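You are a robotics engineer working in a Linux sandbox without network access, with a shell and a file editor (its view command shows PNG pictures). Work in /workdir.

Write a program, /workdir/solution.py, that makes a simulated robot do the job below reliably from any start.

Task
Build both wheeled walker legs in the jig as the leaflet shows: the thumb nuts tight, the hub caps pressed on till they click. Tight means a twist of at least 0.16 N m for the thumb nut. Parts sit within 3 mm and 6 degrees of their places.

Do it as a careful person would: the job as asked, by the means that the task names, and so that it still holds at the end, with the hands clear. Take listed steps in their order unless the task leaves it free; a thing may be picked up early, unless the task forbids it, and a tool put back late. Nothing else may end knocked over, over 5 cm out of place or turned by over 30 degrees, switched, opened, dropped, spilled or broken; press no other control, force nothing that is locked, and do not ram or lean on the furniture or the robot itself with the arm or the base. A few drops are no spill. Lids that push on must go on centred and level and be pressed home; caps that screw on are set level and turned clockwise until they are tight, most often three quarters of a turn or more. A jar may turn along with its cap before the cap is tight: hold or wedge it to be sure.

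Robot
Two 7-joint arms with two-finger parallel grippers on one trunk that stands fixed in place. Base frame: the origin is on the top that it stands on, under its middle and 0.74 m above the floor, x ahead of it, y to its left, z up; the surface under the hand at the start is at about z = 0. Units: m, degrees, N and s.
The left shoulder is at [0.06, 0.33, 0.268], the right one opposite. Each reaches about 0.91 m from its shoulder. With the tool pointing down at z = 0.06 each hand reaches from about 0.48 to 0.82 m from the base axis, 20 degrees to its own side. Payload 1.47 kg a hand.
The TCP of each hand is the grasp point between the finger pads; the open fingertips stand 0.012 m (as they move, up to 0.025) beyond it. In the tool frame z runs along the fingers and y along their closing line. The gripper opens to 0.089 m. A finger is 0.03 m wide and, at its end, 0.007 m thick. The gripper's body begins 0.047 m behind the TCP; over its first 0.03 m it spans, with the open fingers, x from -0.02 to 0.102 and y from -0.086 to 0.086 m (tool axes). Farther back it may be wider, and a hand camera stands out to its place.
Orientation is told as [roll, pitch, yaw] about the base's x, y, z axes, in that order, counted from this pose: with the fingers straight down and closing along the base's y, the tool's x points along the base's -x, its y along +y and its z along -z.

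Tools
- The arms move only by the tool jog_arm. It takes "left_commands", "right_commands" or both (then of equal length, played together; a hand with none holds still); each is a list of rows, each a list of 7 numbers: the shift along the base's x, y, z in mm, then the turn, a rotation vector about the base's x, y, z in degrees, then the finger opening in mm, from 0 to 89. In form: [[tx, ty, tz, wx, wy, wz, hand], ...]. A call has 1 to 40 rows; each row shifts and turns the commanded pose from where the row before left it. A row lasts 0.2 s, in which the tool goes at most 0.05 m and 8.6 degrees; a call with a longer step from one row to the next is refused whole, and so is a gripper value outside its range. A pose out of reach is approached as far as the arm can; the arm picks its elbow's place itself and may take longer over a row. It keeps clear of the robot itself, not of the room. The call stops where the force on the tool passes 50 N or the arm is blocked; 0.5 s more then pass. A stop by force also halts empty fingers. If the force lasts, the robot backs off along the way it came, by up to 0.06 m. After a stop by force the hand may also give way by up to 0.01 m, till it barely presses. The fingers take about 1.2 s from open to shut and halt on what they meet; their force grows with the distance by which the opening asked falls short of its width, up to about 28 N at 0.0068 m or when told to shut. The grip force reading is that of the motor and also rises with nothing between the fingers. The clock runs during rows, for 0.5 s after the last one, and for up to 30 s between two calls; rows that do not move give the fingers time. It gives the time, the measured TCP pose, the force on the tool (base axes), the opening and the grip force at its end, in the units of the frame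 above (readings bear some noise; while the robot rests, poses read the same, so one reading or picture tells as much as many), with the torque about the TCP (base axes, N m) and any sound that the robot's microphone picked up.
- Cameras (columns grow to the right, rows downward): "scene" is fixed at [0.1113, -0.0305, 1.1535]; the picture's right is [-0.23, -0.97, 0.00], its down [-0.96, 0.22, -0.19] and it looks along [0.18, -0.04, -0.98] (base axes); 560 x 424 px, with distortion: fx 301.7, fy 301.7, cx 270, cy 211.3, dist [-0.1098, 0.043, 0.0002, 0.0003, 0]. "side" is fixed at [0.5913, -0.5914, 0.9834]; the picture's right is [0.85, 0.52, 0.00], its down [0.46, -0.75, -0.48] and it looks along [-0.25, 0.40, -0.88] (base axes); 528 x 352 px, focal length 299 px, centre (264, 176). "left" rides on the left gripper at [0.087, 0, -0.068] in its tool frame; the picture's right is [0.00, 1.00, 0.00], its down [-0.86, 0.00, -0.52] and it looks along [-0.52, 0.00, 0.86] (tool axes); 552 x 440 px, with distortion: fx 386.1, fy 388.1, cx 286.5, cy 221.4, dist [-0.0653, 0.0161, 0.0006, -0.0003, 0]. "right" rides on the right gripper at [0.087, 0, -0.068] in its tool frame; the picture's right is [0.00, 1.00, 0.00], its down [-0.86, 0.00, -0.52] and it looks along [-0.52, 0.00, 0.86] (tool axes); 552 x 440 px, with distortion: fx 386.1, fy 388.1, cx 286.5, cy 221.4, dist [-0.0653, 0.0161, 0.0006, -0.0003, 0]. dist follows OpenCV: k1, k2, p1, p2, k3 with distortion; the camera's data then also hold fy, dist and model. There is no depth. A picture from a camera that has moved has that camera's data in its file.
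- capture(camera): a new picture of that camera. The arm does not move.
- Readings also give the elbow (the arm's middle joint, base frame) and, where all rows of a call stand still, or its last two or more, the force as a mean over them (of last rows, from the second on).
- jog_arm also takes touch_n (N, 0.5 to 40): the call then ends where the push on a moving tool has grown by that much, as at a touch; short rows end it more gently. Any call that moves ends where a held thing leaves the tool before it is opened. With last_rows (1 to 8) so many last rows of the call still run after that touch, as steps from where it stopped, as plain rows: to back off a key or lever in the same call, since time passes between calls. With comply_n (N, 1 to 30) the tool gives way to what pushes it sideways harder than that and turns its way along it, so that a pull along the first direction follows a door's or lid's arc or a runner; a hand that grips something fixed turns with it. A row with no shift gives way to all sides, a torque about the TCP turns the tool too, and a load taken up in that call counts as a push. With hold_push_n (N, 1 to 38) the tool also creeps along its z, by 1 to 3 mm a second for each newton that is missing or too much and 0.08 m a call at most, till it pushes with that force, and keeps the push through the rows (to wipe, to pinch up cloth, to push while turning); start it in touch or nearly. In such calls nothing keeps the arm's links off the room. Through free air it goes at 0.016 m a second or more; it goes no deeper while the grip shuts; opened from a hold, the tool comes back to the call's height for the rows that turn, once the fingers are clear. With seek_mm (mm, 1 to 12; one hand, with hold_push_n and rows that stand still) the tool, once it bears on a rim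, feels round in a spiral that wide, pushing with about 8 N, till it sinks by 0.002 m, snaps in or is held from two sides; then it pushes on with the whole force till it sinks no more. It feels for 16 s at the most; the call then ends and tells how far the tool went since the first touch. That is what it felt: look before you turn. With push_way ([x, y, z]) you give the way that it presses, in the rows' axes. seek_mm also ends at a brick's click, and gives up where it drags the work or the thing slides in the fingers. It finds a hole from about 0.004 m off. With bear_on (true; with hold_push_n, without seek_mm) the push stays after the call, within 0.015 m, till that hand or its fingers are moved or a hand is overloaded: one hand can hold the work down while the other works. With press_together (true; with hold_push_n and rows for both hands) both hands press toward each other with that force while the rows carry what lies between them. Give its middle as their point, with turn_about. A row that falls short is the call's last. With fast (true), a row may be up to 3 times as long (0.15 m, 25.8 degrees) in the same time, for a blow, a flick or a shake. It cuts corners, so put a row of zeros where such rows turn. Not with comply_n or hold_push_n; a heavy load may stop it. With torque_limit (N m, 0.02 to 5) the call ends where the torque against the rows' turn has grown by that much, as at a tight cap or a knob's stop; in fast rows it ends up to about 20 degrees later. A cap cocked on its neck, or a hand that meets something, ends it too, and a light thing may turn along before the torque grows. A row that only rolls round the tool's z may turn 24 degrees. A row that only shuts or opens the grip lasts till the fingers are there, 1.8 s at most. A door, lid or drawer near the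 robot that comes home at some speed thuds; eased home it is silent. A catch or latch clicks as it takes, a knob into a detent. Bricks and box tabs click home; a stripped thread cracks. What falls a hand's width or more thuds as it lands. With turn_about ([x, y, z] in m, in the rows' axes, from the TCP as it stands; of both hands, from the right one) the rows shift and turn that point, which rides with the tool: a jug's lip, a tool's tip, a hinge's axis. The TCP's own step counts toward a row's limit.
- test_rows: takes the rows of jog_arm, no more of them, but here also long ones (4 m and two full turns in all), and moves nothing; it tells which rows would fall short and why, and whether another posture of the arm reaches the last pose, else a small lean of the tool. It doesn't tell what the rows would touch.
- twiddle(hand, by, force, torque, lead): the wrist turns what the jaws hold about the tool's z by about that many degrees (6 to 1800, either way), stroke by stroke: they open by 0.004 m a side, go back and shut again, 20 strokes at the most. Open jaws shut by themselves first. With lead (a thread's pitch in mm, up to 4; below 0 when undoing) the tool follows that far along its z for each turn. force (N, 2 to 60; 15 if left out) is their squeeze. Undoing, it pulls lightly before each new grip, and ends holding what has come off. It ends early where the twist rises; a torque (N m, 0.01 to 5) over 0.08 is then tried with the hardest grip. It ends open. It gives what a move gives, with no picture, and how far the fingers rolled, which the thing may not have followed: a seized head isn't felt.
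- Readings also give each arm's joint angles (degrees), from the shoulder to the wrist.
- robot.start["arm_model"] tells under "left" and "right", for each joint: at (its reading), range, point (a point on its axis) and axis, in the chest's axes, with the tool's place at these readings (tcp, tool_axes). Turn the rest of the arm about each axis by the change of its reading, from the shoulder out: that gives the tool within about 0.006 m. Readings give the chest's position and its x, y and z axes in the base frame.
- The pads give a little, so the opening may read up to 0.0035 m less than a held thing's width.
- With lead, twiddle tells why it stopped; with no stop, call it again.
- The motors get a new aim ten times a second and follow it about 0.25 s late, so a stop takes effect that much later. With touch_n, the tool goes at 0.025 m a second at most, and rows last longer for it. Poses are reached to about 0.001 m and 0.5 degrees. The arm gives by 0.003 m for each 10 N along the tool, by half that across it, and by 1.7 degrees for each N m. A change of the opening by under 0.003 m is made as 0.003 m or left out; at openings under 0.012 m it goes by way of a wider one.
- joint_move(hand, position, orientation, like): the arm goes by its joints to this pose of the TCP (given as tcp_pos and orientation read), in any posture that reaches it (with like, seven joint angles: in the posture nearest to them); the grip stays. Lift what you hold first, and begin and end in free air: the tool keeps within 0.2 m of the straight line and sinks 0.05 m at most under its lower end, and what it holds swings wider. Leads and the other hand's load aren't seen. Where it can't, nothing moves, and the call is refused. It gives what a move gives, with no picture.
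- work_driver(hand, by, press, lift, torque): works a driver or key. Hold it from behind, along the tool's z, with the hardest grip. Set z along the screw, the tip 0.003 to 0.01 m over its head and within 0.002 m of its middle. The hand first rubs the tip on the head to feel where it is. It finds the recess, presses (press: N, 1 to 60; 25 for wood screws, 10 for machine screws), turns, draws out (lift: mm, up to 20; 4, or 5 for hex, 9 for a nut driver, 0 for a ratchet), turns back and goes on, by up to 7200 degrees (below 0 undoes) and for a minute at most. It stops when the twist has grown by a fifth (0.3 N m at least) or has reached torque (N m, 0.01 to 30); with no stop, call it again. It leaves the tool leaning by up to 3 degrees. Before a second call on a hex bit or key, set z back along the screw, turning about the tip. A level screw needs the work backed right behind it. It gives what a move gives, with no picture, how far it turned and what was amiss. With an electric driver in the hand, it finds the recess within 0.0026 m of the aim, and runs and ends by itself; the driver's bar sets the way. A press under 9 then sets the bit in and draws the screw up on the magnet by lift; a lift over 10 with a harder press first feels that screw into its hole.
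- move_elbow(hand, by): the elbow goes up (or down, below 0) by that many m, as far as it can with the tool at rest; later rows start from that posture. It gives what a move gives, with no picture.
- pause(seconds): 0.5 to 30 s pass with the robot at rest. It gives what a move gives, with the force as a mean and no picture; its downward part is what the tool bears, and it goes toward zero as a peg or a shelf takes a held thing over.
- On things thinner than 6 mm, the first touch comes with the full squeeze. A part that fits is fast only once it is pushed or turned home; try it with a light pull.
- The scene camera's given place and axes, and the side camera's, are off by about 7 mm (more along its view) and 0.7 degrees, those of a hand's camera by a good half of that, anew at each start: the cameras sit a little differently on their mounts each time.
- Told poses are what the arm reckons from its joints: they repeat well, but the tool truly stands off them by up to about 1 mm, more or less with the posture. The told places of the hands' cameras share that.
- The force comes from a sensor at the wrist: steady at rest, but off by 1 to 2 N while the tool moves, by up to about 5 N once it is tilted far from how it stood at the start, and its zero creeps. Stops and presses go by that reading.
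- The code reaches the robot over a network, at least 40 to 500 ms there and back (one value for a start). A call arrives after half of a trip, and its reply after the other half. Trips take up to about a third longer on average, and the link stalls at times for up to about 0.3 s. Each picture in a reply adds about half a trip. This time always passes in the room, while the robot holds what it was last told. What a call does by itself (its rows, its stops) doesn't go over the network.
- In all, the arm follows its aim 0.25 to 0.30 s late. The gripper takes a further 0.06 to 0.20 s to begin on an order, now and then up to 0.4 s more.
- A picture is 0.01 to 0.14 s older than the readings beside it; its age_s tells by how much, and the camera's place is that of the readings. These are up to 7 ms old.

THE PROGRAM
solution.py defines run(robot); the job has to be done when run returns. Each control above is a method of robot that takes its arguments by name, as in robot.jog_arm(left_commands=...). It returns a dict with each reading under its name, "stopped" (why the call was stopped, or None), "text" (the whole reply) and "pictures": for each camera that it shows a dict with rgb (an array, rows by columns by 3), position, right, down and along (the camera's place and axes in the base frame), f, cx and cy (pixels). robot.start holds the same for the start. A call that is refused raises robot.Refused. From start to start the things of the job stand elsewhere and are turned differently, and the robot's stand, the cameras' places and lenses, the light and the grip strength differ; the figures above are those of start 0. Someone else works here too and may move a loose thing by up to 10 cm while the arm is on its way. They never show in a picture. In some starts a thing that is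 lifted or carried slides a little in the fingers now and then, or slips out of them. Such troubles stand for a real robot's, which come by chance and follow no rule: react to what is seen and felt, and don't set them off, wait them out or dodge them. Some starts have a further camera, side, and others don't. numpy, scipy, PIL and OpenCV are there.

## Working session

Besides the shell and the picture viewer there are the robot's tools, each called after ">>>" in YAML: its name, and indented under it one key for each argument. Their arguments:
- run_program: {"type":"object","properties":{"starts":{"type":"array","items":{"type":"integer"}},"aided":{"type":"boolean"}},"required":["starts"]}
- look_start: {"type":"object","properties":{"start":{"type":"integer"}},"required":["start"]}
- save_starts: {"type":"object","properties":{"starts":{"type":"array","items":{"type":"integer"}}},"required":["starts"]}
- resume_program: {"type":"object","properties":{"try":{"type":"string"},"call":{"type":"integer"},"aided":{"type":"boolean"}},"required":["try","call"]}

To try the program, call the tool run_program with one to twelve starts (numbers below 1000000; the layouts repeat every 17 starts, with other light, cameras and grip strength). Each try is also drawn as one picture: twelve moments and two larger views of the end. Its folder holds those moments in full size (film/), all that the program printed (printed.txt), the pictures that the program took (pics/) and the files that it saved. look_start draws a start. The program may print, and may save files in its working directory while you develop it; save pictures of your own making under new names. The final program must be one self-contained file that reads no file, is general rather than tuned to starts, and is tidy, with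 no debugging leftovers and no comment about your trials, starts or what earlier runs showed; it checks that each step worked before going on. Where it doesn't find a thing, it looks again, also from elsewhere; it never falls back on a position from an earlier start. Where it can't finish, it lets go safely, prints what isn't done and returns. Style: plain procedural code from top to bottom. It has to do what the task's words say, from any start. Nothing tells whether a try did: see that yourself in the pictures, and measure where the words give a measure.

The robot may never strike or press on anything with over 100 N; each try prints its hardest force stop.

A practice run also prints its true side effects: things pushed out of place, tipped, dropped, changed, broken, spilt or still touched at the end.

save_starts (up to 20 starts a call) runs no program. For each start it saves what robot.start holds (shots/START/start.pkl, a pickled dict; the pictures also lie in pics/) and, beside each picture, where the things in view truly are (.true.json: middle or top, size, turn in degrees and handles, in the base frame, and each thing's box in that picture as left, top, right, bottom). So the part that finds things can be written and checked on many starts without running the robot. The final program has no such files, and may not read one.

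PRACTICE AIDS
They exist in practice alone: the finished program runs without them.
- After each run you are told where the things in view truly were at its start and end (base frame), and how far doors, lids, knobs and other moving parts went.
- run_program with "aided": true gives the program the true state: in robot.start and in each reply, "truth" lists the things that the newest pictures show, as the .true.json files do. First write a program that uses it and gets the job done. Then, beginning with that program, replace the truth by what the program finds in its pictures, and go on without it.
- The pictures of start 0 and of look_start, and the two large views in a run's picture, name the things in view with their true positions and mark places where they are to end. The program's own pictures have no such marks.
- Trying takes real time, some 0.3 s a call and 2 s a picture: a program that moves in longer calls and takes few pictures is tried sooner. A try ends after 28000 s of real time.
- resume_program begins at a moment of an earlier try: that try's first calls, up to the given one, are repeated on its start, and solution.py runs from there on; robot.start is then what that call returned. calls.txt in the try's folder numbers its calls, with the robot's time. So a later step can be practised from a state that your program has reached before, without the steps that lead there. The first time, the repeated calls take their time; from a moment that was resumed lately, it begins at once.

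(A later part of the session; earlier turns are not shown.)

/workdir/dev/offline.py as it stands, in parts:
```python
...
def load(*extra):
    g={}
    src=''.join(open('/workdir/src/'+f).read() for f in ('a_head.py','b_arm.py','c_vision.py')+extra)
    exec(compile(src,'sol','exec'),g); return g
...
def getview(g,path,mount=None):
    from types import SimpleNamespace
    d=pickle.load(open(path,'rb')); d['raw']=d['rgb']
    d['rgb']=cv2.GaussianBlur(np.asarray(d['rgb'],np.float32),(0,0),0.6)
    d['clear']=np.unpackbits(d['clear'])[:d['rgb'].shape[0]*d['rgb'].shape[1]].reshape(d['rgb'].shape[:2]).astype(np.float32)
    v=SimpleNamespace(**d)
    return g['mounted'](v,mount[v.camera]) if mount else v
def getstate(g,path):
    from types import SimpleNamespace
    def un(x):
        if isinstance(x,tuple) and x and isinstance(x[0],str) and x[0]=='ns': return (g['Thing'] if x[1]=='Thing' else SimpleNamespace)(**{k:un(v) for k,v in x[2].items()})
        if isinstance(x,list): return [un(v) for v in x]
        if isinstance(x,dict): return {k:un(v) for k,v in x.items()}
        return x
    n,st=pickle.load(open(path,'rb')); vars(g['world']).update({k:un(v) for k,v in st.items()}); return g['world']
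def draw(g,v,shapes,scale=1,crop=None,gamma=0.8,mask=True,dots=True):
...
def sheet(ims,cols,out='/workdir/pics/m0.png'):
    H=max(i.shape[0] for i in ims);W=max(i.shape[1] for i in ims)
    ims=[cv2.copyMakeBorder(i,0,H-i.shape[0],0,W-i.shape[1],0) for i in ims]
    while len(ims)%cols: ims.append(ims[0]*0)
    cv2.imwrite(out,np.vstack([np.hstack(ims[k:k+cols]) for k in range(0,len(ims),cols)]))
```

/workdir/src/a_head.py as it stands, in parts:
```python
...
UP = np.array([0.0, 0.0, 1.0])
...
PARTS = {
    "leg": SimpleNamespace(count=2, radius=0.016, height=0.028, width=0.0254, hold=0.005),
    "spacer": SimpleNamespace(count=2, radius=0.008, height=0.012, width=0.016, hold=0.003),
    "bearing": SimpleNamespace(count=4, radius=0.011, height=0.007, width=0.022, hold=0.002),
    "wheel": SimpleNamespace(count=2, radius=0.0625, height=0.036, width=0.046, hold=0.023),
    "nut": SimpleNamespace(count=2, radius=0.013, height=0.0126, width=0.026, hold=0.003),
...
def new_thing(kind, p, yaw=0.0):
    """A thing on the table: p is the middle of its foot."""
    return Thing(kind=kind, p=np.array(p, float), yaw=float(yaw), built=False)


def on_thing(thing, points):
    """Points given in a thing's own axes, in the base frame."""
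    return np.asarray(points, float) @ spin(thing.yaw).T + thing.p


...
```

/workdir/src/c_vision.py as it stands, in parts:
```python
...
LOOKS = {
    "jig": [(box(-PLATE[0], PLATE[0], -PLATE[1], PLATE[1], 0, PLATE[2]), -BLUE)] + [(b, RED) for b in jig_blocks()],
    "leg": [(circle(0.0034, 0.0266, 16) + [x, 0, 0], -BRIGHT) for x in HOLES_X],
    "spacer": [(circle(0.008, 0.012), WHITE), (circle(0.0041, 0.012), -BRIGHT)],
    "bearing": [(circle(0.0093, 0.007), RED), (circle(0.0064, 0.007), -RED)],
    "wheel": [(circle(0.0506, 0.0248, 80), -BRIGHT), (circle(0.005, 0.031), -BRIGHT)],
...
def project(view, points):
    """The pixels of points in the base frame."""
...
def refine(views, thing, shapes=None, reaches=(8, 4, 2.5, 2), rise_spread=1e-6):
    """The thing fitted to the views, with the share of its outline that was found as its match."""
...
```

```bash
cd /workdir; sed -e 's/the force on the tool changed by as much as was asked.*//' runs/007_start1/printed.txt | grep -v '^left_\|^right_' | cut -c1-230 | head -150
```

```text
[77 t148 r212] ===== 0 ('leg', 0.012, 0.072)
[91 t166 r245] leg right high [422.56, -298.42, -0.0] 2.7 low [0.5, 0.06, -0.0] 2.67 m1.00 s0.80 both [0.3, 0.05, -0.41] m0.94 true [0.423, -0.298] z[0.0, 0.09] tilt 0 yaw -87.0
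[101 t181 r267] gripped 0.0247 27.0 [0.2, 0.1, -0.1] [-0.57, 0.14, -0.36]
[103 t182 r270] seated [0.74, 0.18, -1.3] 0.96 [ 0.      0.2868 -0.    ]
[112 t197 r297] held [0.7, 0.2, -1.29] 0.98 [ 0.      0.2405 -0.    ] jig [-1.31, 1.14, 0.0] -1.6866758065709944 0.01960098004900245 0.137144777265745
[117 t207 r316] leg down [-0.27, 0.17, -1.17] [-0.3, -0.6, 2.5] [-0.06, -0.06, 0.04]
[121 t212 r325] leg seen [0.13, 0.39, -0.58] -0.44298610168668107 0.984375 true [0.39, 0.012] z[0.012, 0.102] tilt 0 yaw -90.0
[121 t212 r325] CHECKPOINT 1
[121 t212 r325] ===== 1 ('leg', 0.012, -0.072)
[136 t231 r358] leg right high [397.13, -220.28, -0.0] 2.34 low [0.18, 0.49, -0.0] 2.28 m1.00 s0.80 both [0.08, 0.42, -0.24] m0.98 true [0.397, -0.22] z[0.0, 0.09] tilt 0 yaw -88.0
[143 t242 r374] gripped 0.0247 27.6 [-0.3, -0.3, 1.4] [0.57, -0.03, -0.23]
[145 t244 r377] seated [-0.18, 0.2, -0.22] 1.0 [-0.     -0.0664 -0.    ]
[154 t256 r403] held [-0.16, 0.2, -0.22] 0.99 [-0.     -0.0577 -0.    ] jig [-3.11, 0.52, 0.0] -1.5668073058246148 0.02 0.1488095238095238
[159 t266 r422]     jog_arm stopped: stopped in row 22 (right hand): 
[159 t266 r422] leg down [1.25, -0.41, -0.24] [0.6, -0.4, 0.0] [0.02, 0.22, 0.03]
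[163 t271 r432] leg seen [0.57, -0.55, -0.8] -0.19347062738722526 1.0 true [0.39, -0.132] z[0.012, 0.102] tilt 0 yaw -90.0
[163 t271 r432] CHECKPOINT 2
[163 t271 r432] ===== 2 ('spacer', 0.04, 0.072)
[175 t287 r457] spacer left high [443.2, 303.63, 20.0] 0.0 low [0.06, -0.31, 0.0] 0.0 m0.59 s1.00 both [0.12, -0.14, -0.18] m0.77 true [0.443, 0.304] z[0.02, 0.032] tilt 0 yaw -90.0
[182 t297 r471] gripped 0.0156 19.8 [0.0, 0.2, 0.4] [-0.32, 0.2, 0.16]
[184 t298 r475] seated [0.49, 0.5, -0.31] 0.54 [ 0.    -0.684  0.   ]
[194 t313 r511] axle [0.04, -0.66, 0.0] m0.78 s1.00 held [2.59, -0.05, -4.67] 0.6 [ 0.     -9.4261  0.    ]
[200 t320 r525] axle [0.12, -0.91, 0.0] m0.72 s0.97 held [2.92, -0.12, -5.06] 0.62 [ 0.     -9.7976  0.    ]
[200 t320 r525] axle both [-0.05, -0.77, 0.62] m0.74 [275.25, 12.31, 11.38]
[210 t333 r553] entered True foot [0.45, 0.5, 97.78] F [-0.6  0.1 -0.2] w 0.0151
[211 t338 r564] slid True foot [0.5, 0.2, 45.38] F [-0.7  0.   0.2] w 0.0151
[212 t340 r571]     jog_arm stopped: stopped in row 9 (left hand): 
[212 t340 r571] down False foot [0.75, -0.2, 39.88] F [0.  0.2 0.1] w 0.0151
[219 t348 r584] spacer seen [0.01, -0.4, 1.39] 0.83 true [0.276, 0.012] z[0.04, 0.052] tilt 0 yaw -142.0
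[219 t348 r584] CHECKPOINT 3
[219 t348 r584] ===== 3 ('spacer', 0.04, -0.072)
[234 t367 r614] spacer right high [435.23, -371.62, 20.0] 0.0 low [-0.04, -0.11, 0.0] 0.0 m0.43 s1.00 both [-0.02, 0.04, -0.18] m0.73 true [0.435, -0.371] z[0.02, 0.032] tilt 0 yaw -94.0
[250 t388 r649] spacer right high [435.42, -371.61, 20.0] -0.0 low [-0.2, -0.13, 0.0] 0.0 m0.63 s1.00 both [-0.14, -0.15, 0.07] m0.82 true [0.435, -0.371] z[0.02, 0.032] tilt 0 yaw -94.0
[257 t398 r664] gripped 0.0161 21.7 [0.6, 0.0, -0.4] [0.02, 0.15, 0.01]
[259 t400 r669] seated [1.07, 0.12, -2.37] 0.54 [-0.     -3.6266  0.    ]
[269 t417 r706] axle [0.11, 0.3, 0.0] m0.63 s1.00 held [-0.37, 0.09, 3.37] 0.52 [0.     7.3612 0.    ]
[275 t423 r718] axle [0.81, -0.08, 0.0] m0.89 s1.00 held [-0.02, 0.16, 3.23] 0.49 [ 0.    8.25 -0.  ]
[275 t423 r718] axle both [-0.54, -0.0, 2.18] m0.71 [274.61, -132.18, 9.82]
[285 t436 r747] entered True foot [0.29, -0.17, 96.68] F [-0.2  0.2  0. ] w 0.0161
[286 t441 r757] slid True foot [0.19, 0.13, 44.38] F [0.1 0.2 0.1] w 0.0161
[287 t444 r764]     jog_arm stopped: stopped in row 8 (right hand): 
[287 t444 r764] down False foot [0.31, 0.28, 40.28] F [0.1 0.3 0.4] w 0.0161
[294 t451 r779] spacer seen [1.47, -0.15, 2.63] 0.76 true [0.275, -0.132] z[0.04, 0.052] tilt 0 yaw -45.0
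[294 t451 r779] CHECKPOINT 4
[294 t451 r779] ===== 4 ('bearing', 0.052, 0.072)
[306 t468 r811] bearing left high [443.79, 361.69, 20.0] -0.0 low [-0.04, 0.5, 0.0] -0.0 m1.00 s1.00 both [-0.3, -0.18, -0.84] m1.00 true [0.444, 0.362] z[0.02, 0.027] tilt 0 yaw -90.0
[316 t481 r832] gripped 0.0216 27.1 [0.4, -0.1, 0.8] [-0.49, -0.22, 0.02]
[318 t482 r837] seated [-1.39, -0.0, 0.94] 1.0 [ 0.     -2.1064 -0.    ]
[320 t486 r846]     jog_arm stopped: stopped in row 5 (left hand): the held thing left the tool; the commanded pose is now the measured one {'stopped in row 5 (left hand)': 'the held thing left the tool; the commanded pose is now 
[328 t498 r864] axle [0.62, 1.21, -0.0] m0.70 s1.00 held [0.0, 0.0, 0.0] 0.0 [0. 0. 0.]
[334 t504 r875] axle [1.17, 1.06, -0.0] m0.76 s0.99 held [0.0, 0.0, 0.0] 0.0 [0. 0. 0.]
[334 t504 r875] axle both [1.55, 1.1, -0.64] m0.62 [276.92, 12.26, 12.64]
[344 t518 r895] entered True foot [0.56, -0.13, 96.68] F [-0.1  0.5  0.2] w 0.0137
[345 t522 r901] slid True foot [0.26, 0.07, 58.08] F [0.2 0.1 0. ] w 0.0137
[346 t524 r905] down True foot [0.56, -0.03, 49.68] F [0.5 0.2 2.5] w 0.0137
[353 t532 r919] bearing seen [-5.98, 0.11, 0.26] 0.04 true [0.443, 0.362] z[0.02, 0.027] tilt 0 yaw -96.0
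[353 t532 r919] CHECKPOINT 5
[353 t532 r919] ===== 5 ('bearing', 0.052, -0.072)
[368 t552 r953] bearing right high [430.67, -429.28, 20.0] 0.0 low [0.03, -0.19, 0.0] 0.0 m1.00 s1.00 both [0.12, -0.1, -0.16] m1.00 true [0.431, -0.429] z[0.02, 0.027] tilt 0 yaw -94.0
[378 t565 r972] gripped 0.0221 27.5 [0.2, -0.1, -0.3] [0.02, -0.62, 0.73]
[380 t566 r977] seated [-0.47, 0.06, 0.97] 1.0 [ 0.     -0.4202 -0.    ]
[390 t581 r1008] axle [-0.18, 0.78, 0.0] m0.68 s1.00 held [-1.13, 0.04, 1.46] 1.0 [-0.     -1.7412  0.    ]
[396 t588 r1022] axle [0.53, 0.45, 0.0] m0.61 s1.00 held [-0.97, 0.06, 1.4] 1.0 [-0.     -1.2394  0.    ]
[396 t588 r1022] axle both [-0.36, 0.64, 1.17] m0.63 [274.48, -132.0, 10.83]
[406 t601 r1047]     jog_arm stopped: stopped in row 8 (right hand): 
[406 t601 r1047] entered False foot [0.48, -0.55, 100.68] F [0.1 0.1 0.5] w 0.0221
[407 t618 r1091]     jog_arm stopped: None {'the right tool went since the first touch': [-0.0008, -0.0006, -0.0056]}
[407 t618 r1091] clock: 618.2
rig
[407 t618 r1091] seek foot [0.22, -0.55, 94.78] F [-1.  -0.5  7.7] w 0.0221
[408 t620 r1094]     jog_arm stopped: stopped in row 3 (right hand): 
[408 t620 r1094] slid False foot [0.42, -0.95, 93.58] F [ 0.8  0.  -1.9] w 0.0221
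[409 t622 r1098]     jog_arm stopped: stopped in row 5 (right hand): 
[409 t622 r1098] down False foot [0.32, -0.45, 93.48] F [ 0.5 -0.3  0.5] w 0.0221
[416 t629 r1113] bearing seen [0.67, 0.07, 0.71] 0.05 true [0.275, -0.132] z[0.093, 0.1] tilt 0 yaw -34.0
[416 t629 r1113] CHECKPOINT 6
[416 t629 r1113] ===== 6 ('wheel', 0.054, 0.072)
[431 t647 r1140] wheel left high [398.43, 140.84, 0.0] -0.0 low [0.24, -0.17, 0.0] -0.0 m0.78 s0.95 both [0.22, -0.14, 0.11] m0.89 true [0.398, 0.141] z[0.0, 0.036] tilt 0 yaw -117.0
[437 t656 r1153] blocked [-0.75, -0.6, 0.49]
[453 t676 r1183] wheel left high [397.96, 140.63, 0.0] -0.0 low [0.65, 0.01, 0.0] 0.0 m0.86 s0.95 both [0.61, -0.03, 0.23] m0.74 true [0.398, 0.141] z[0.0, 0.036] tilt 0 yaw -117.0
[463 t690 r1204] gripped 0.0475 26.3 [0.6, -0.2, -0.1] [-0.47, 0.2, -0.03]
[465 t692 r1208] seated [0.44, -0.03, 0.59] 0.72 [-0.   -0.05  0.  ]
[475 t708 r1242] axle [1.17, 0.35, -0.0] m0.38 s1.00 held [0.41, -0.04, 0.64] 0.7 [-0.     -0.0735 -0.    ]
[475 t708 r1242] axle both [1.26, 0.35, -0.35] m0.38 [275.74, 11.89, 12.35]
[485 t721 r1271] entered True foot [-0.48, 0.29, 97.3] F [-0.2  0.5  0.3] w 0.0475
[486 t725 r1279] slid True foot [-0.18, 0.29, 59.6] F [-0.1  0.4  0.5] w 0.0475
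[487 t728 r1286] down True foot [-0.34, 0.45, 50.8] F [0.1 0.5 0.2] w 0.0475
[494 t735 r1300] wheel seen [0.03, -0.07, -7.61] 1.0 true [0.275, 0.012] z[0.046, 0.082] tilt 0 yaw -147.0
[494 t735 r1300] CHECKPOINT 7
[494 t735 r1300] ===== 7 ('wheel', 0.054, -0.072)
[511 t759 r1341] wheel left high [206.04, 230.45, 0.0] -0.0 low [-0.17, -0.28, 0.0] -0.0 m0.79 s0.95 both [-0.1, -0.24, 0.13] m0.85 true [0.206, 0.231] z[0.0, 0.036] tilt 0 yaw -154.0
[521 t773 r1363] gripped 0.0473 25.0 [-0.2, 0.1, 0.6] [-0.43, 0.29, 0.37]
[523 t774 r1366] seated [0.3, -0.04, 0.77] 0.69 [-0.      0.0438  0.    ]
[534 t792 r1403] axle [-2.04, 0.59, 0.0] m0.24 s1.00 held [0.25, -0.04, 0.8] 0.74 [0.     0.0026 0.    ]
[534 t792 r1403] axle both [-2.81, 0.68, 0.36] m0.31 [277.52, -130.76, 11.64]
[544 t805 r1429]     jog_arm stopped: stopped in row 8 (left hand): 
[544 t805 r1429] entered False foot [0.1, 0.14, 101.2] F [ 0.1 -0.3  0.3] w 0.0463
[545 t823 r1483]     jog_arm stopped: None {'the left tool went since the first touch': [-0.0002, 0.0003, -0.0103]}
[545 t823 r1483] clock: 822.9
[545 t823 r1483] seek foot [-0.26, -0.25, 90.0] F [-0.9 -1.8  8.8] w 0.0461
[546 t824 r1489]     jog_arm stopped: stopped in row 3 (left hand): 
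[546 t824 r1489] slid False foot [-0.24, 0.59, 89.7] F [ 0.  -0.8  0.3] w 0.0461
[547 t826 r1494]     jog_arm stopped: stopped in row 6 (left hand): 
[547 t826 r1494] down False foot [-0.32, 0.66, 87.7] F [-0.6 -0.3  0.5] w 0.0461
[554 t833 r1506] wheel seen [-0.28, -0.67, -3.65] 0.06 true [0.277, -0.131] z[0.075, 0.134] tilt 8 yaw 129.0
[554 t833 r1506] CHECKPOINT 8
[554 t833 r1506] ===== 8 ('bearing', 0.085, 0.072)
[569 t854 r1535] bearing left high [443.75, 419.52, 20.0] 0.0 low [0.08, -0.01, 0.0] 0.0 m1.00 s1.00 both [0.07, -0.18, 0.23] m0.99 true [0.444, 0.42] z[0.02, 0.027] tilt 0 yaw -90.0
[579 t867 r1553] gripped 0.0221 27.6 [0.3, -0.1, 0.7] [-0.01, -0.04, -0.85]
[581 t868 r1558] seated [-1.92, 0.01, 0.87] 1.0 [ 0.     -1.3219 -0.    ]
[590 t881 r1583] axle [0.01, -0.71, 0.0] m0.62 s0.80 held [-2.0, -0.02, 0.92] 1.0 [ 0.     -1.6751 -0.    ]
[596 t888 r1596] axle [2.37, -0.8, -0.0] m0.39 s0.93 held [-1.78, -0.02, 0.73] 1.0 [ 0.     -1.3301 -0.    ]
[596 t888 r1596] axle both [0.46, -0.49, 7.89] m0.58 [274.94, 12.46, 4.11]
[606 t900 r1623]     jog_arm stopped: stopped in row 9 (left hand): 
[606 t900 r1623] entered False foot [0.06, -0.01, 99.88] F [-0.3  0.2  0.5] w 0.0221
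[607 t918 r1675]     jog_arm stopped: None {'the left tool went since the first touch': [-0.0024, 0.0021, -0.0031]}
[607 t918 r1675] clock: 918.0
[607 t918 r1675] seek foot [-1.69, 1.96, 95.98] F [ 2.3 -2.4  8.2] w 0.0221
[608 t919 r1680]     jog_arm stopped: stopped in row 2 (left hand): 
[608 t919 r1680] slid False foot [-1.9, 2.46, 95.98] F [ 2.3 -0.9  0.4] w 0.0221
[609 t921 r1685]     jog_arm stopped: stopped in row 4 (left hand): 
[609 t921 r1685] down False foot [-2.03, 3.05, 96.18] F [ 2.8 -1.  -0.3] w 0.0221
[616 t928 r1698] bearing seen [-2.46, -0.51, 12.89] 1.0 true [0.274, 0.013] z[0.096, 0.104] tilt 1 yaw -161.0
[616 t928 r1698] CHECKPOINT 9
[616 t928 r1698] ===== 9 ('bearing', 0.085, -0.072)
[630 t947 r1727] bearing left high [442.86, 361.38, 20.0] -0.0 low [-0.1, -0.07, 0.0] 0.0 m1.00 s1.00 both [-0.06, -0.11, 0.1] m1.00 true [0.443, 0.362] z[0.02, 0.027] tilt 0 yaw -96.0
[639 t960 r1745] gripped 0.0216 27.2 [0.5, -0.2, 0.7] [0.09, 0.53, -0.02]
[641 t961 r1749] seated [-0.87, -0.01, 1.6] 1.0 [-0.     -1.4531 -0.    ]
[650 t973 r1774] axle [0.7, -1.49, 0.0] m0.15 s0.80 held [-1.13, -0.01, 1.81] 1.0 [ 0.     -1.9589  0.    ]
[656 t980 r1803] axle [-1.71, -0.48, -0.0] m0.18 s0.92 held [-0.53, -0.02, 1.33] 1.0 [-0.     -0.6044  0.    ]
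[656 t980 r1803] axle both [1.46, -1.44, -3.21] m0.15 [273.93, -134.04, 15.21]
[666 t993 r1850]     jog_arm stopped: stopped in row 7 (left hand): 
[666 t993 r1850] entered False foot [0.28, -0.18, 102.28] F [-0.5  3.8 -9.2] w 0.0216
[667 t1010 r1932]     jog_arm stopped: None {'the left tool went since the first touch': [-0.0002, 0.0016, -0.0029]}
[667 t1010 r1932] clock: 1010.1
[667 t1010 r1932] seek foot [-0.03, 1.15, 98.98] F [ 3.1  4.8 -2.9] w 0.0216
[668 t1011 r1942]     jog_arm stopped: stopped in row 3 (left hand): 
[668 t1011 r1942] slid False foot [0.44, 1.45, 98.88] F [-1.   3.8 -9.5] w 0.0216
[669 t1013 r1951]     jog_arm stopped: stopped in row 5 (left hand): 
[669 t1013 r1951] down False foot [0.44, 1.35, 98.88] F [-0.5  3.8 -9.7] w 0.0216
[676 t1020 r1966] bearing seen [-7.65, -5.64, 7.24] 0.13 true [0.274, -0.133] z[0.099, 0.108] tilt 4 yaw 177.0
[676 t1020 r1966] CHECKPOINT 10
[676 t1020 r1966] ===== 10 ('nut', 0.092, 0.072)
[686 t1036 r1989] nut left high [216.97, 88.82, -0.0] -0.0 low [-0.44, 0.27, -0.0] 0.0 m0.81 s1.00 both [0.22, -0.45, -1.06] m0.88 true [0.217, 0.089] z[0.0, 0.013] tilt 0 yaw 112.0
[695 t1049 r2011] gripped 0.0252 26.9 [0.3, 0.4, 0.2] [0.01, 0.33, -0.29]
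[697 t1050 r2017] seated [-6.64, 0.11, 4.92] 0.6 [ 0.     -1.6597 -0.    ]
[706 t1062 r2055] axle [-0.95, -1.36, -0.0] m0.49 s1.00 held [-7.6, 0.07, 5.63] 0.6 [-0.     -2.9944 -0.    ]
[712 t1069 r2075] axle [0.83, -0.1, -0.0] m0.28 s1.00 held [-5.31, -0.07, 3.72] 0.77 [ 0.     -3.5671  0.    ]
[712 t1069 r2075] axle both [-1.24, -1.15, 2.57] m0.34 [275.12, 11.39, 9.43]
[722 t1081 r2108]     jog_arm stopped: stopped in row 6 (left hand): 
```

View /workdir/runs/007_start1/film.png

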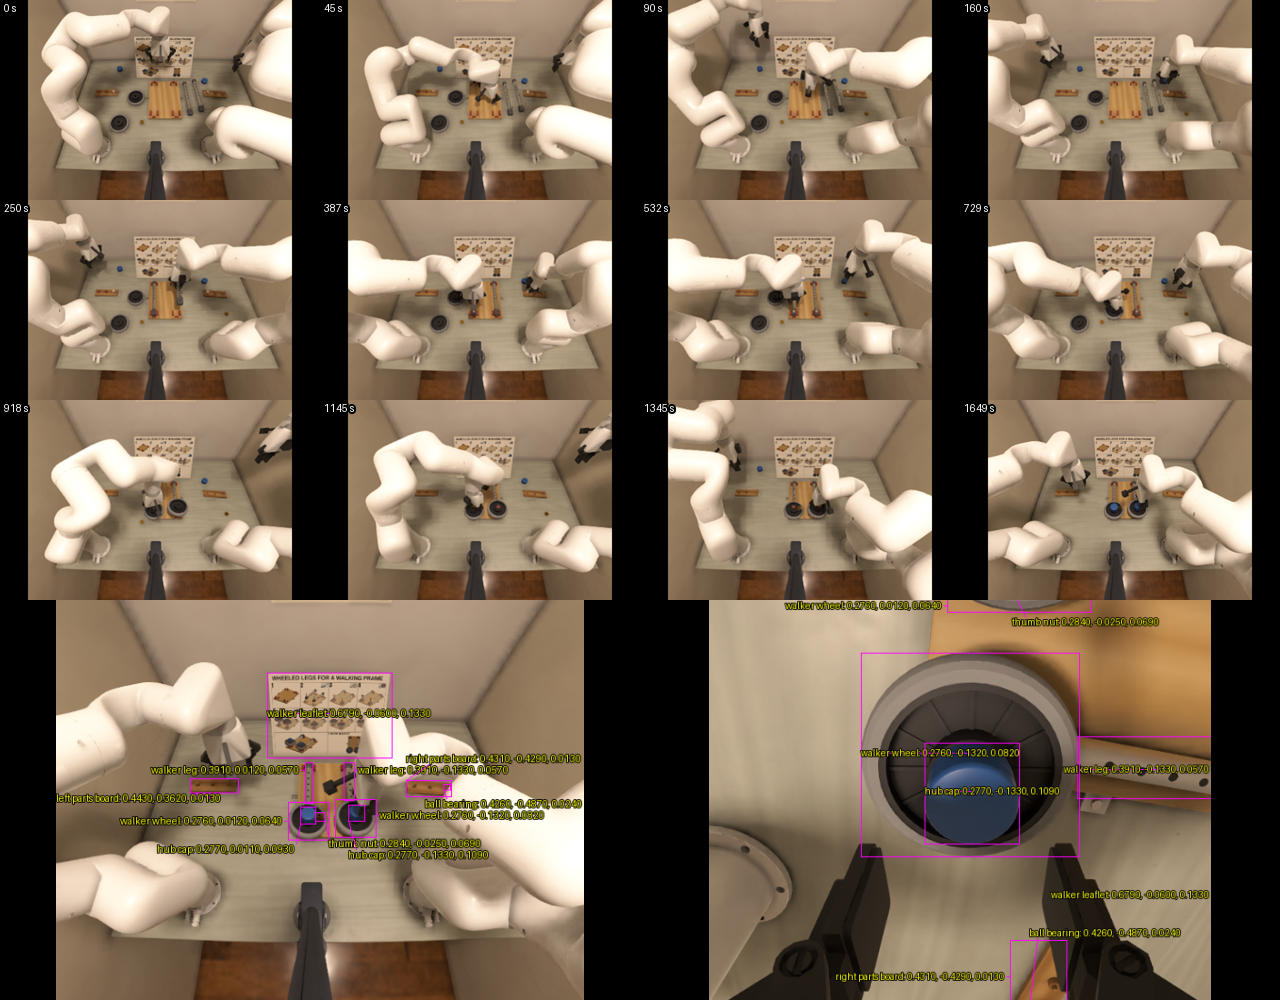

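```bash
cd /workdir
sed -e 's/the force on the tool changed by as much as was asked.*//' runs/007_start1/printed.txt | grep -v '^left_\|^right_' | cut -c1-420 | sed -n '150,260p'; sed -n '715,735p' runs/007_start1/calls.txt
```

```text
[722 t1081 r2108]     jog_arm stopped: stopped in row 6 (left hand): 
[722 t1081 r2108] nut touch foot [-0.89, 0.07, 101.86] F [-0.3  0.4  0.7] w 0.0252
[723 t1145 r2276]     twiddle stopped: None {'fingers rolled': 871.0, 'strokes': 7}
[723 t1145 r2276] clock: 1144.9

[723 t1145 r2276] twiddled foot [-0.29, -0.53, 101.26] F [-0.3 -0.1  0.2] w 0.0384
[726 t1178 r2363]     twiddle stopped: the arm has no room for the strokes {'fingers rolled': 2.0, 'strokes': 5}
[726 t1178 r2363] clock: 1178.4
[726 t1178 r2363] twiddled foot [-5.25, -5.69, 100.76] F [0.  0.3 0.6] w 0.0252
[729 t1197 r2416]     twiddle stopped: the grip shut on nothing {'fingers rolled': 0.0, 'strokes': 0}
[729 t1197 r2416] clock: 1197.2
right
[729 t1197 r2416] twiddled foot [-5.25, -6.19, 101.36] F [ 0.  -0.3  0.1] w 0.0
[738 t1207 r2435] nut seen [-12.6, 16.89, -32.41] 0.35 true [0.284, -0.024] z[0.058, 0.083] tilt 151 yaw 91.0
[738 t1207 r2435] CHECKPOINT 11
[738 t1207 r2435] ===== 11 ('nut', 0.092, -0.072)
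[753 t1227 r2465] nut right high [270.74, -474.18, -0.0] -0.0 low [0.32, -0.1, -0.0] -0.0 m0.81 s1.00 both [-0.24, -0.32, -0.69] m0.85 true [0.271, -0.474] z[0.0, 0.013] tilt 0 yaw -174.0
[763 t1241 r2488] gripped 0.0257 27.3 [0.8, 0.0, -1.1] [-0.41, -0.4, 0.05]
[765 t1242 r2493] seated [-6.13, -0.1, 5.93] 0.63 [-0.     -2.7355 -0.    ]
[776 t1261 r2538] axle [-2.34, 0.0, -0.0] m0.50 s1.00 held [-6.59, -0.13, 6.34] 0.61 [ 0.     -2.3413  0.    ]
[782 t1267 r2548] axle [-1.94, -0.39, -0.0] m0.32 s1.00 held [-6.17, -0.16, 5.92] 0.78 [-0.     -4.0291 -0.    ]
[782 t1267 r2548] axle both [-2.45, 0.01, 0.75] m0.40 [275.56, -134.77, 11.25]
[792 t1279 r2577]     jog_arm stopped: stopped in row 3 (right hand): 
[792 t1279 r2577] nut touch foot [0.03, -0.58, 106.36] F [ 1.9 -1.5 -6.6] w 0.0257
[793 t1345 r2746]     twiddle stopped: None {'fingers rolled': 1160.0, 'strokes': 7}
[793 t1345 r2746] clock: 1344.6
ri
[793 t1345 r2746] twiddled foot [-0.56, -2.49, 105.96] F [ 1.8 -2.  -7.3] w 0.0389
[796 t1409 r2891]     twiddle stopped: None {'fingers rolled': 900.0, 'strokes': 6}
[796 t1409 r2891] clock: 1408.8
righ
[796 t1409 r2891] twiddled foot [-1.59, -2.85, 105.66] F [ 1.7 -2.1 -7. ] w 0.0384
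[799 t1473 r3028]     twiddle stopped: None {'fingers rolled': 900.0, 'strokes': 6}
[799 t1473 r3028] clock: 1473.1
rig
[799 t1473 r3028] twiddled foot [-0.74, -2.28, 105.06] F [ 1.4 -2.  -7.3] w 0.0384
[807 t1480 r3039] nut seen [9.87, 3.03, -8.17] 0.28 true [0.275, -0.137] z[0.105, 0.118] tilt 1 yaw -178.0
[807 t1480 r3039] CHECKPOINT 12
[807 t1480 r3039] ===== 12 ('cap', 0.084, 0.072)
[821 t1503 r3068] cap left high [677.35, 298.77, -0.0] -0.0 low [-0.07, -0.16, -0.0] -0.0 m0.90 s1.00 both [0.31, 0.32, -1.02] m0.95 true [0.677, 0.299] z[0.0, 0.026] tilt 0 yaw 150.0
[828 t1514 r3082] gripped 0.0449 27.3 [0.4, 0.8, 0.9] [-0.46, -0.1, -0.18]
[830 t1515 r3087] seated [-0.67, 0.01, -0.14] 1.0 [-0.     -0.9617  0.    ]
[840 t1534 r3123] axle [0.64, 0.37, 0.0] m0.24 s1.00 held [-0.59, 0.01, -0.26] 0.98 [ 0.     -1.0726  0.    ]
[846 t1540 r3140] axle [2.28, 2.6, 0.0] m0.05 s1.00 held [0.07, -0.03, -0.77] 0.98 [ 0.     -0.3575 -0.    ]
[846 t1540 r3140] axle both [-0.42, 0.24, 6.21] m0.24 [275.57, 13.39, 5.79]
[856 t1553 r3173] entered True foot [0.5, 0.01, 97.3] F [ 0.2 -0.1  0.4] w 0.0449
[857 t1555 r3176] slid True foot [0.95, -0.28, 89.1] F [0.3 0.4 0.6] w 0.0449
[858 t1558 r3181] down True foot [0.75, -0.28, 80.7] F [0.3 0.1 0.1] w 0.0449
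[859 t1560 r3190] clock: 1560.5
[859 t1560 r3190] pressed foot [1.89, -2.92, 79.0] F [-4.6  5.  23.3] w 0.0449
[866 t1568 r3203] cap seen [1.63, -2.9, -4.15] 0.98 true [0.277, 0.011] z[0.08, 0.106] tilt 1 yaw 110.0
[866 t1568 r3203] CHECKPOINT 13
[866 t1568 r3203] ===== 13 ('cap', 0.084, -0.072)
[878 t1584 r3232] cap right high [548.13, -374.4, -0.0] -0.0 low [0.24, 0.3, -0.0] -0.0 m0.87 s1.00 both [-0.02, -0.4, -1.15] m0.95 true [0.548, -0.374] z[0.0, 0.026] tilt 0 yaw -5.0
[888 t1599 r3257] gripped 0.0451 27.5 [1.0, -0.3, -1.2] [-0.11, 0.4, 0.35]
[890 t1600 r3263] seated [-0.34, 0.1, -0.26] 1.0 [-0.     -0.6913 -0.    ]
[900 t1614 r3310] axle [-1.51, -0.46, 0.0] m0.20 s1.00 held [-0.46, 0.07, -0.22] 1.0 [ 0.     -0.8847 -0.    ]
[906 t1621 r3332] axle [-0.58, 2.65, 0.0] m0.06 s1.00 held [-0.18, 0.08, -0.4] 1.0 [ 0.     -1.5386 -0.    ]
[906 t1621 r3332] axle both [-2.11, -0.78, 3.7] m0.12 [274.72, -134.58, 8.3]
[916 t1634 r3363]     jog_arm stopped: stopped in row 9 (right hand): 
[916 t1634 r3363] entered False foot [0.57, 1.13, 98.8] F [0.2 0.2 0.5] w 0.0451
[917 t1636 r3368]     jog_arm stopped: stopped in row 3 (right hand): 
[917 t1636 r3368] slid False foot [0.57, 1.03, 98.6] F [0.3 0.2 0.4] w 0.0451
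[918 t1637 r3375]     jog_arm stopped: stopped in row 4 (right hand): 
[918 t1637 r3375] down False foot [0.67, 0.83, 98.7] F [0.1 0.3 1. ] w 0.0451
[919 t1640 r3387] clock: 1640.1
ri
[919 t1640 r3387] pressed foot [2.08, 1.95, 91.3] F [-5.6 -3.6 26.2] w 0.0451
[926 t1648 r3405] cap seen [1.89, 1.67, 11.58] 1.0 true [0.277, -0.133] z[0.095, 0.122] tilt 1 yaw 18.0
[926 t1648 r3405] CHECKPOINT 14
715 1072.6 s jog_arm
716 1073.7 s jog_arm
717 1074.8 s jog_arm
718 1075.8 s jog_arm
719 1076.9 s jog_arm
720 1078.0 s jog_arm
721 1079.3 s pause
722 1081.3 s jog_arm
723 1144.9 s twiddle
724 1146.2 s pause
725 1146.5 s capture
726 1178.4 s twiddle
727 1179.7 s pause
728 1180.0 s capture
729 1197.2 s twiddle
730 1198.5 s pause
731 1198.8 s capture
732 1200.6 s jog_arm
733 1202.7 s jog_arm
734 1204.0 s pause
735 1204.4 s capture
```

```bash
cd /workdir; cat > dev/show.py <<'E'
from offline import *
# usage: show.py run cols scale crop(cx,cy,r or -) numbers...
g=load('d_find.py','e_job.py')
import glob
run=glob.glob(f'/workdir/runs/{sys.argv[1]}_*')[0]; cols=int(sys.argv[2]); sc=float(sys.argv[3])
crop=None if sys.argv[4]=='-' else list(map(int,sys.argv[4].split(',')))
ims=[]
for n in sys.argv[5:]:
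    v=getview(g,f'{run}/view_{int(n):04d}.pkl')
    ims.append(draw(g,v,[],sc,None if crop is None else (crop[:2],crop[2]),mask=False))
sheet(ims,cols)
E
cd dev; ls ../runs/007_start1 | grep view | tr '\n' ' ' | sed 's/view_0//g;s/.pkl//g'; python3 show.py 007 4 0.72 - 175 184 194 200 306 318 328 380 390 396 413 416 431 465 475 494
```

```text
084 091 103 112 121 129 136 145 154 163 170 175 184 194 200 216 219 227 234 243 250 259 269 275 291 294 299 306 318 328 334 350 353 361 368 380 390 396 413 416 424 431 446 453 465 475 491 494 504 511 523 534 551 554 562 569 581 590 596 613 616 624 630 641 650 656 673 676 682 686 697 706 712 725 728 731 735 738 746 753 765 776 782 795 798 801 804 807 817 821 830 840 846 863 866 871 878 890 900 906 923 926 
```

View /workdir/pics/m0.png

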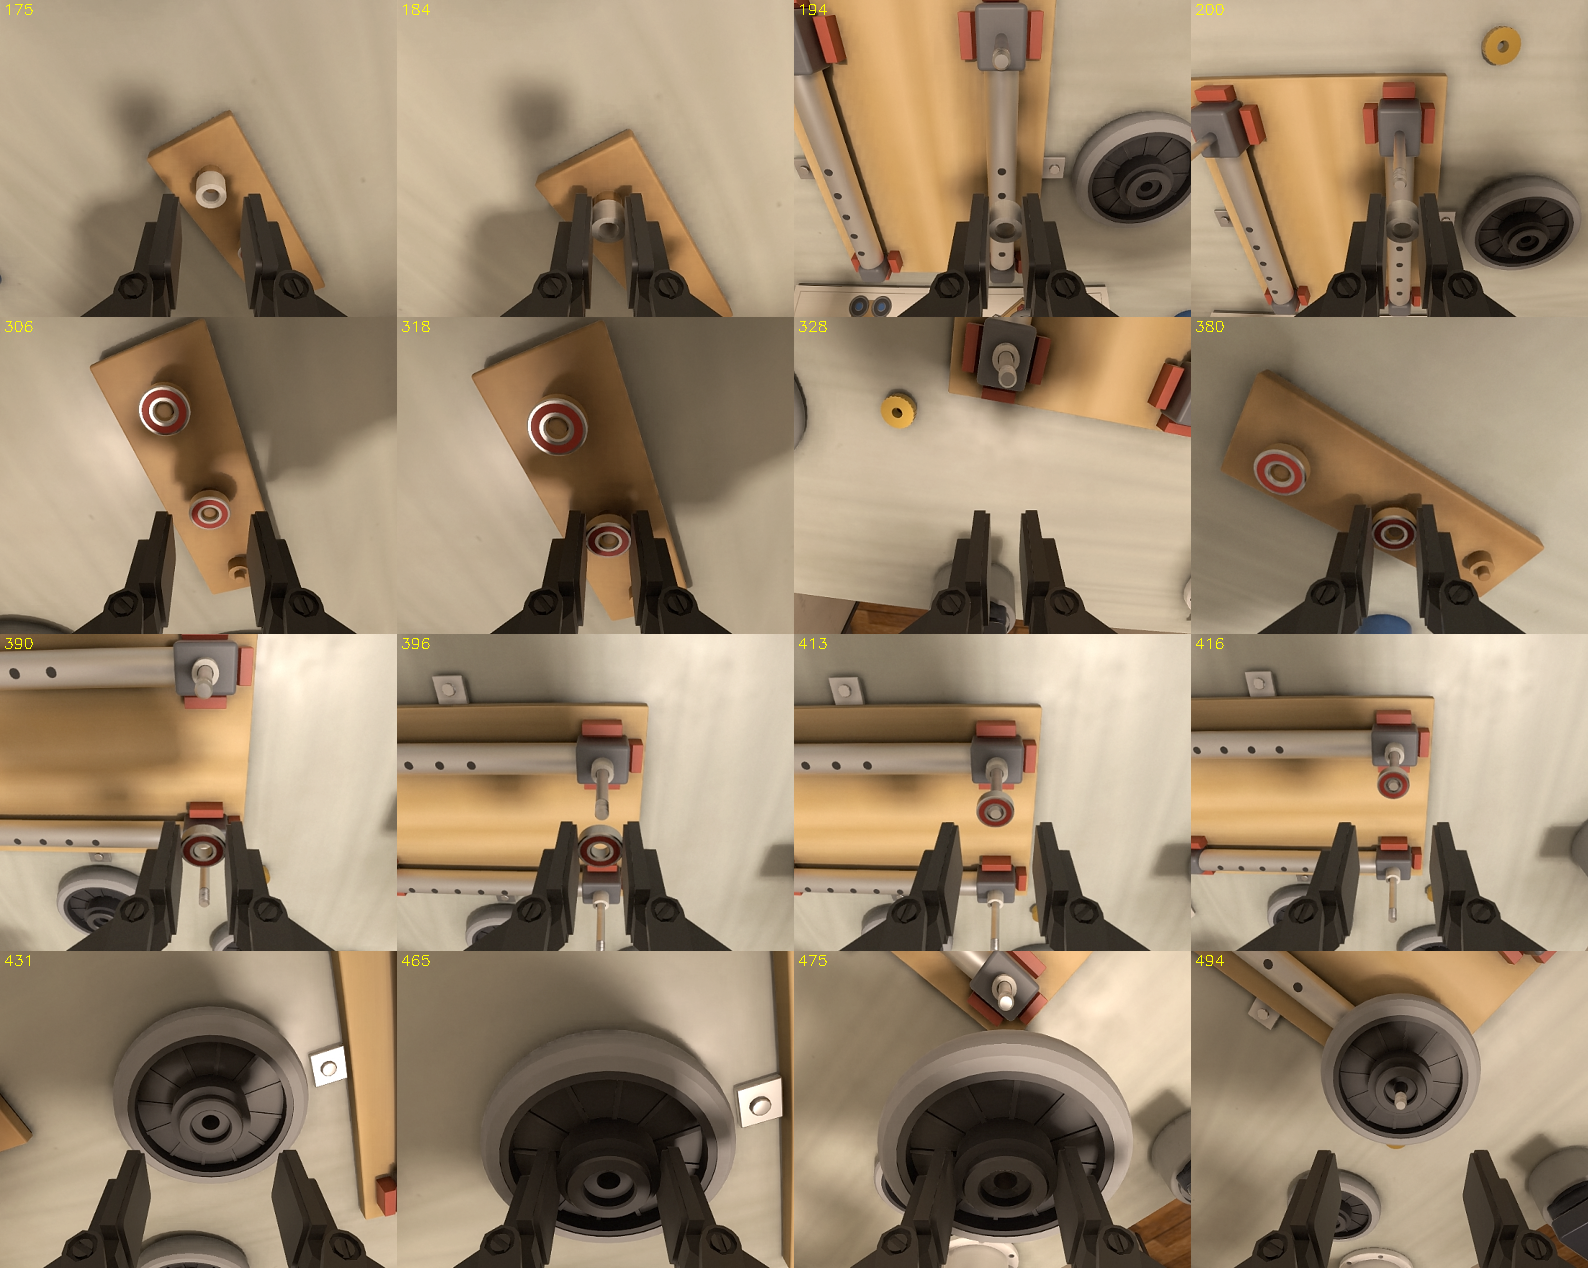

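```bash
cd /workdir; cat > dev/t18.py <<'E'
from offline import *
g=load('d_find.py','e_job.py'); globals().update(g)
run='/workdir/runs/007_start1'
w=getstate(g,run+'/state_1.pkl')
V=lambda n:getview(g,f'{run}/view_{n:04d}.pkl')
sets=[('spacer',(.443,.3036,.02),170,175,184,200),('spacer',(.4354,-.3716,.02),243,250,259,275),('bearing',(.4437,.3617,.02),299,306,318,None),('bearing',(.4307,-.4293,.02),361,368,380,396),
('bearing',(.4437,.4195,.02),562,569,581,596),('bearing',(.4429,.3614,.02),624,630,641,656),('wheel',(.398,.1406,0),446,453,465,475),('wheel',(.206,.2305,0),504,511,523,534),
('nut',(.217,.0888,0),682,686,697,712),('nut',(.2707,-.4742,0),746,753,765,782),('cap',(.6773,.2988,0),817,821,830,846),('cap',(.548,-.3744,0),871,878,890,906)]
if __name__=='__main__':
  ims=[]
  for kind,p,*ns in sets:
    t=new_thing(kind,p); vs=[V(n) for n in ns[:3]]
    f=[refine([v],t,reaches=(5,3,2,2)) for v in vs]; R=vs[2].tool_R
    print(kind,vs[0].camera,' | '.join(f"{(R.T@(k.p-f[1].p)*1000)[:2].round(2)} m{k.match:.2f}" for k in f),'in tool',(R.T@(f[2].p-vs[2].tool_p)*1000).round(2))
    if kind in('spacer','nut','cap') or p[1]<-0.4:
        row=[]
        for v in vs: 
            sh=[on_thing(f[1],c) for c,_ in LOOKS[kind]]
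            row.append(draw(g,v,sh,3 if kind!='cap' else 1.5,(project(v,f[1].p+UP*PARTS[kind].height/2),60 if kind!='cap' else 120),mask=False))
        v=V(ns[3]); at=R.T@(f[1].p-vs[2].tool_p); q=new_thing(kind,v.tool_p+v.tool_R@at)
        row.append(draw(g,v,[on_thing(q,c) for c,_ in LOOKS[kind]],3 if kind!='cap' else 1.5,(project(v,q.p+UP*PARTS[kind].height/2),60 if kind!='cap' else 120),mask=False))
        ims+=row
  sheet(ims[:20],4)
E
cd dev; python3 t18.py
```

```text
spacer left [-0.23  0.21] m0.95 | [0. 0.] m0.58 | [0.17 0.88] m0.51 in tool [ 0.37  0.5  28.2 ]
spacer right [-0.04 -0.23] m1.00 | [0. 0.] m0.59 | [0.06 0.19] m0.33 in tool [ 0.22  0.25 28.3 ]
bearing left [-0.51 -0.14] m1.00 | [0. 0.] m1.00 | [-0.4  -0.49] m1.00 in tool [ 0.54  0.02 26.3 ]
bearing right [-0.07  0.18] m1.00 | [0. 0.] m1.00 | [ 0.17 -0.54] m1.00 in tool [-0.07  0.11 27.7 ]
bearing left [-0.01  0.08] m0.98 | [0. 0.] m1.00 | [-0.11 -0.02] m1.00 in tool [-0.28 -0.04 26.5 ]
bearing left [-0.07 -0.1 ] m1.00 | [0. 0.] m1.00 | [ 0.22 -0.25] m1.00 in tool [ 0.78 -0.01 27.2 ]
wheel left [-0.61  0.23] m1.00 | [0. 0.] m0.84 | [ 0.2  -0.01] m0.72 in tool [ 0.67 -0.14 46.5 ]
wheel left [-0.28 -0.17] m0.95 | [0. 0.] m0.79 | [0.04 0.  ] m0.69 in tool [ 0.48 -0.05 46.8 ]
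nut left [-0.49  0.17] m0.90 | [0. 0.] m0.81 | [0.07 0.3 ] m0.84 in tool [ 0.8   0.05 26.6 ]
nut right [-0.24 -0.25] m0.89 | [0. 0.] m0.81 | [0.37 0.05] m0.84 in tool [ 1.26  0.13 27.31]
cap left [-0.17  0.06] m0.94 | [0. 0.] m0.91 | [0.04 0.28] m0.84 in tool [ 0.34 -0.07 30.1 ]
cap right [-0.33 -0.17] m0.96 | [0. 0.] m0.87 | [-0.19 -0.18] m1.00 in tool [ 0.21  0.13 30.5 ]
```

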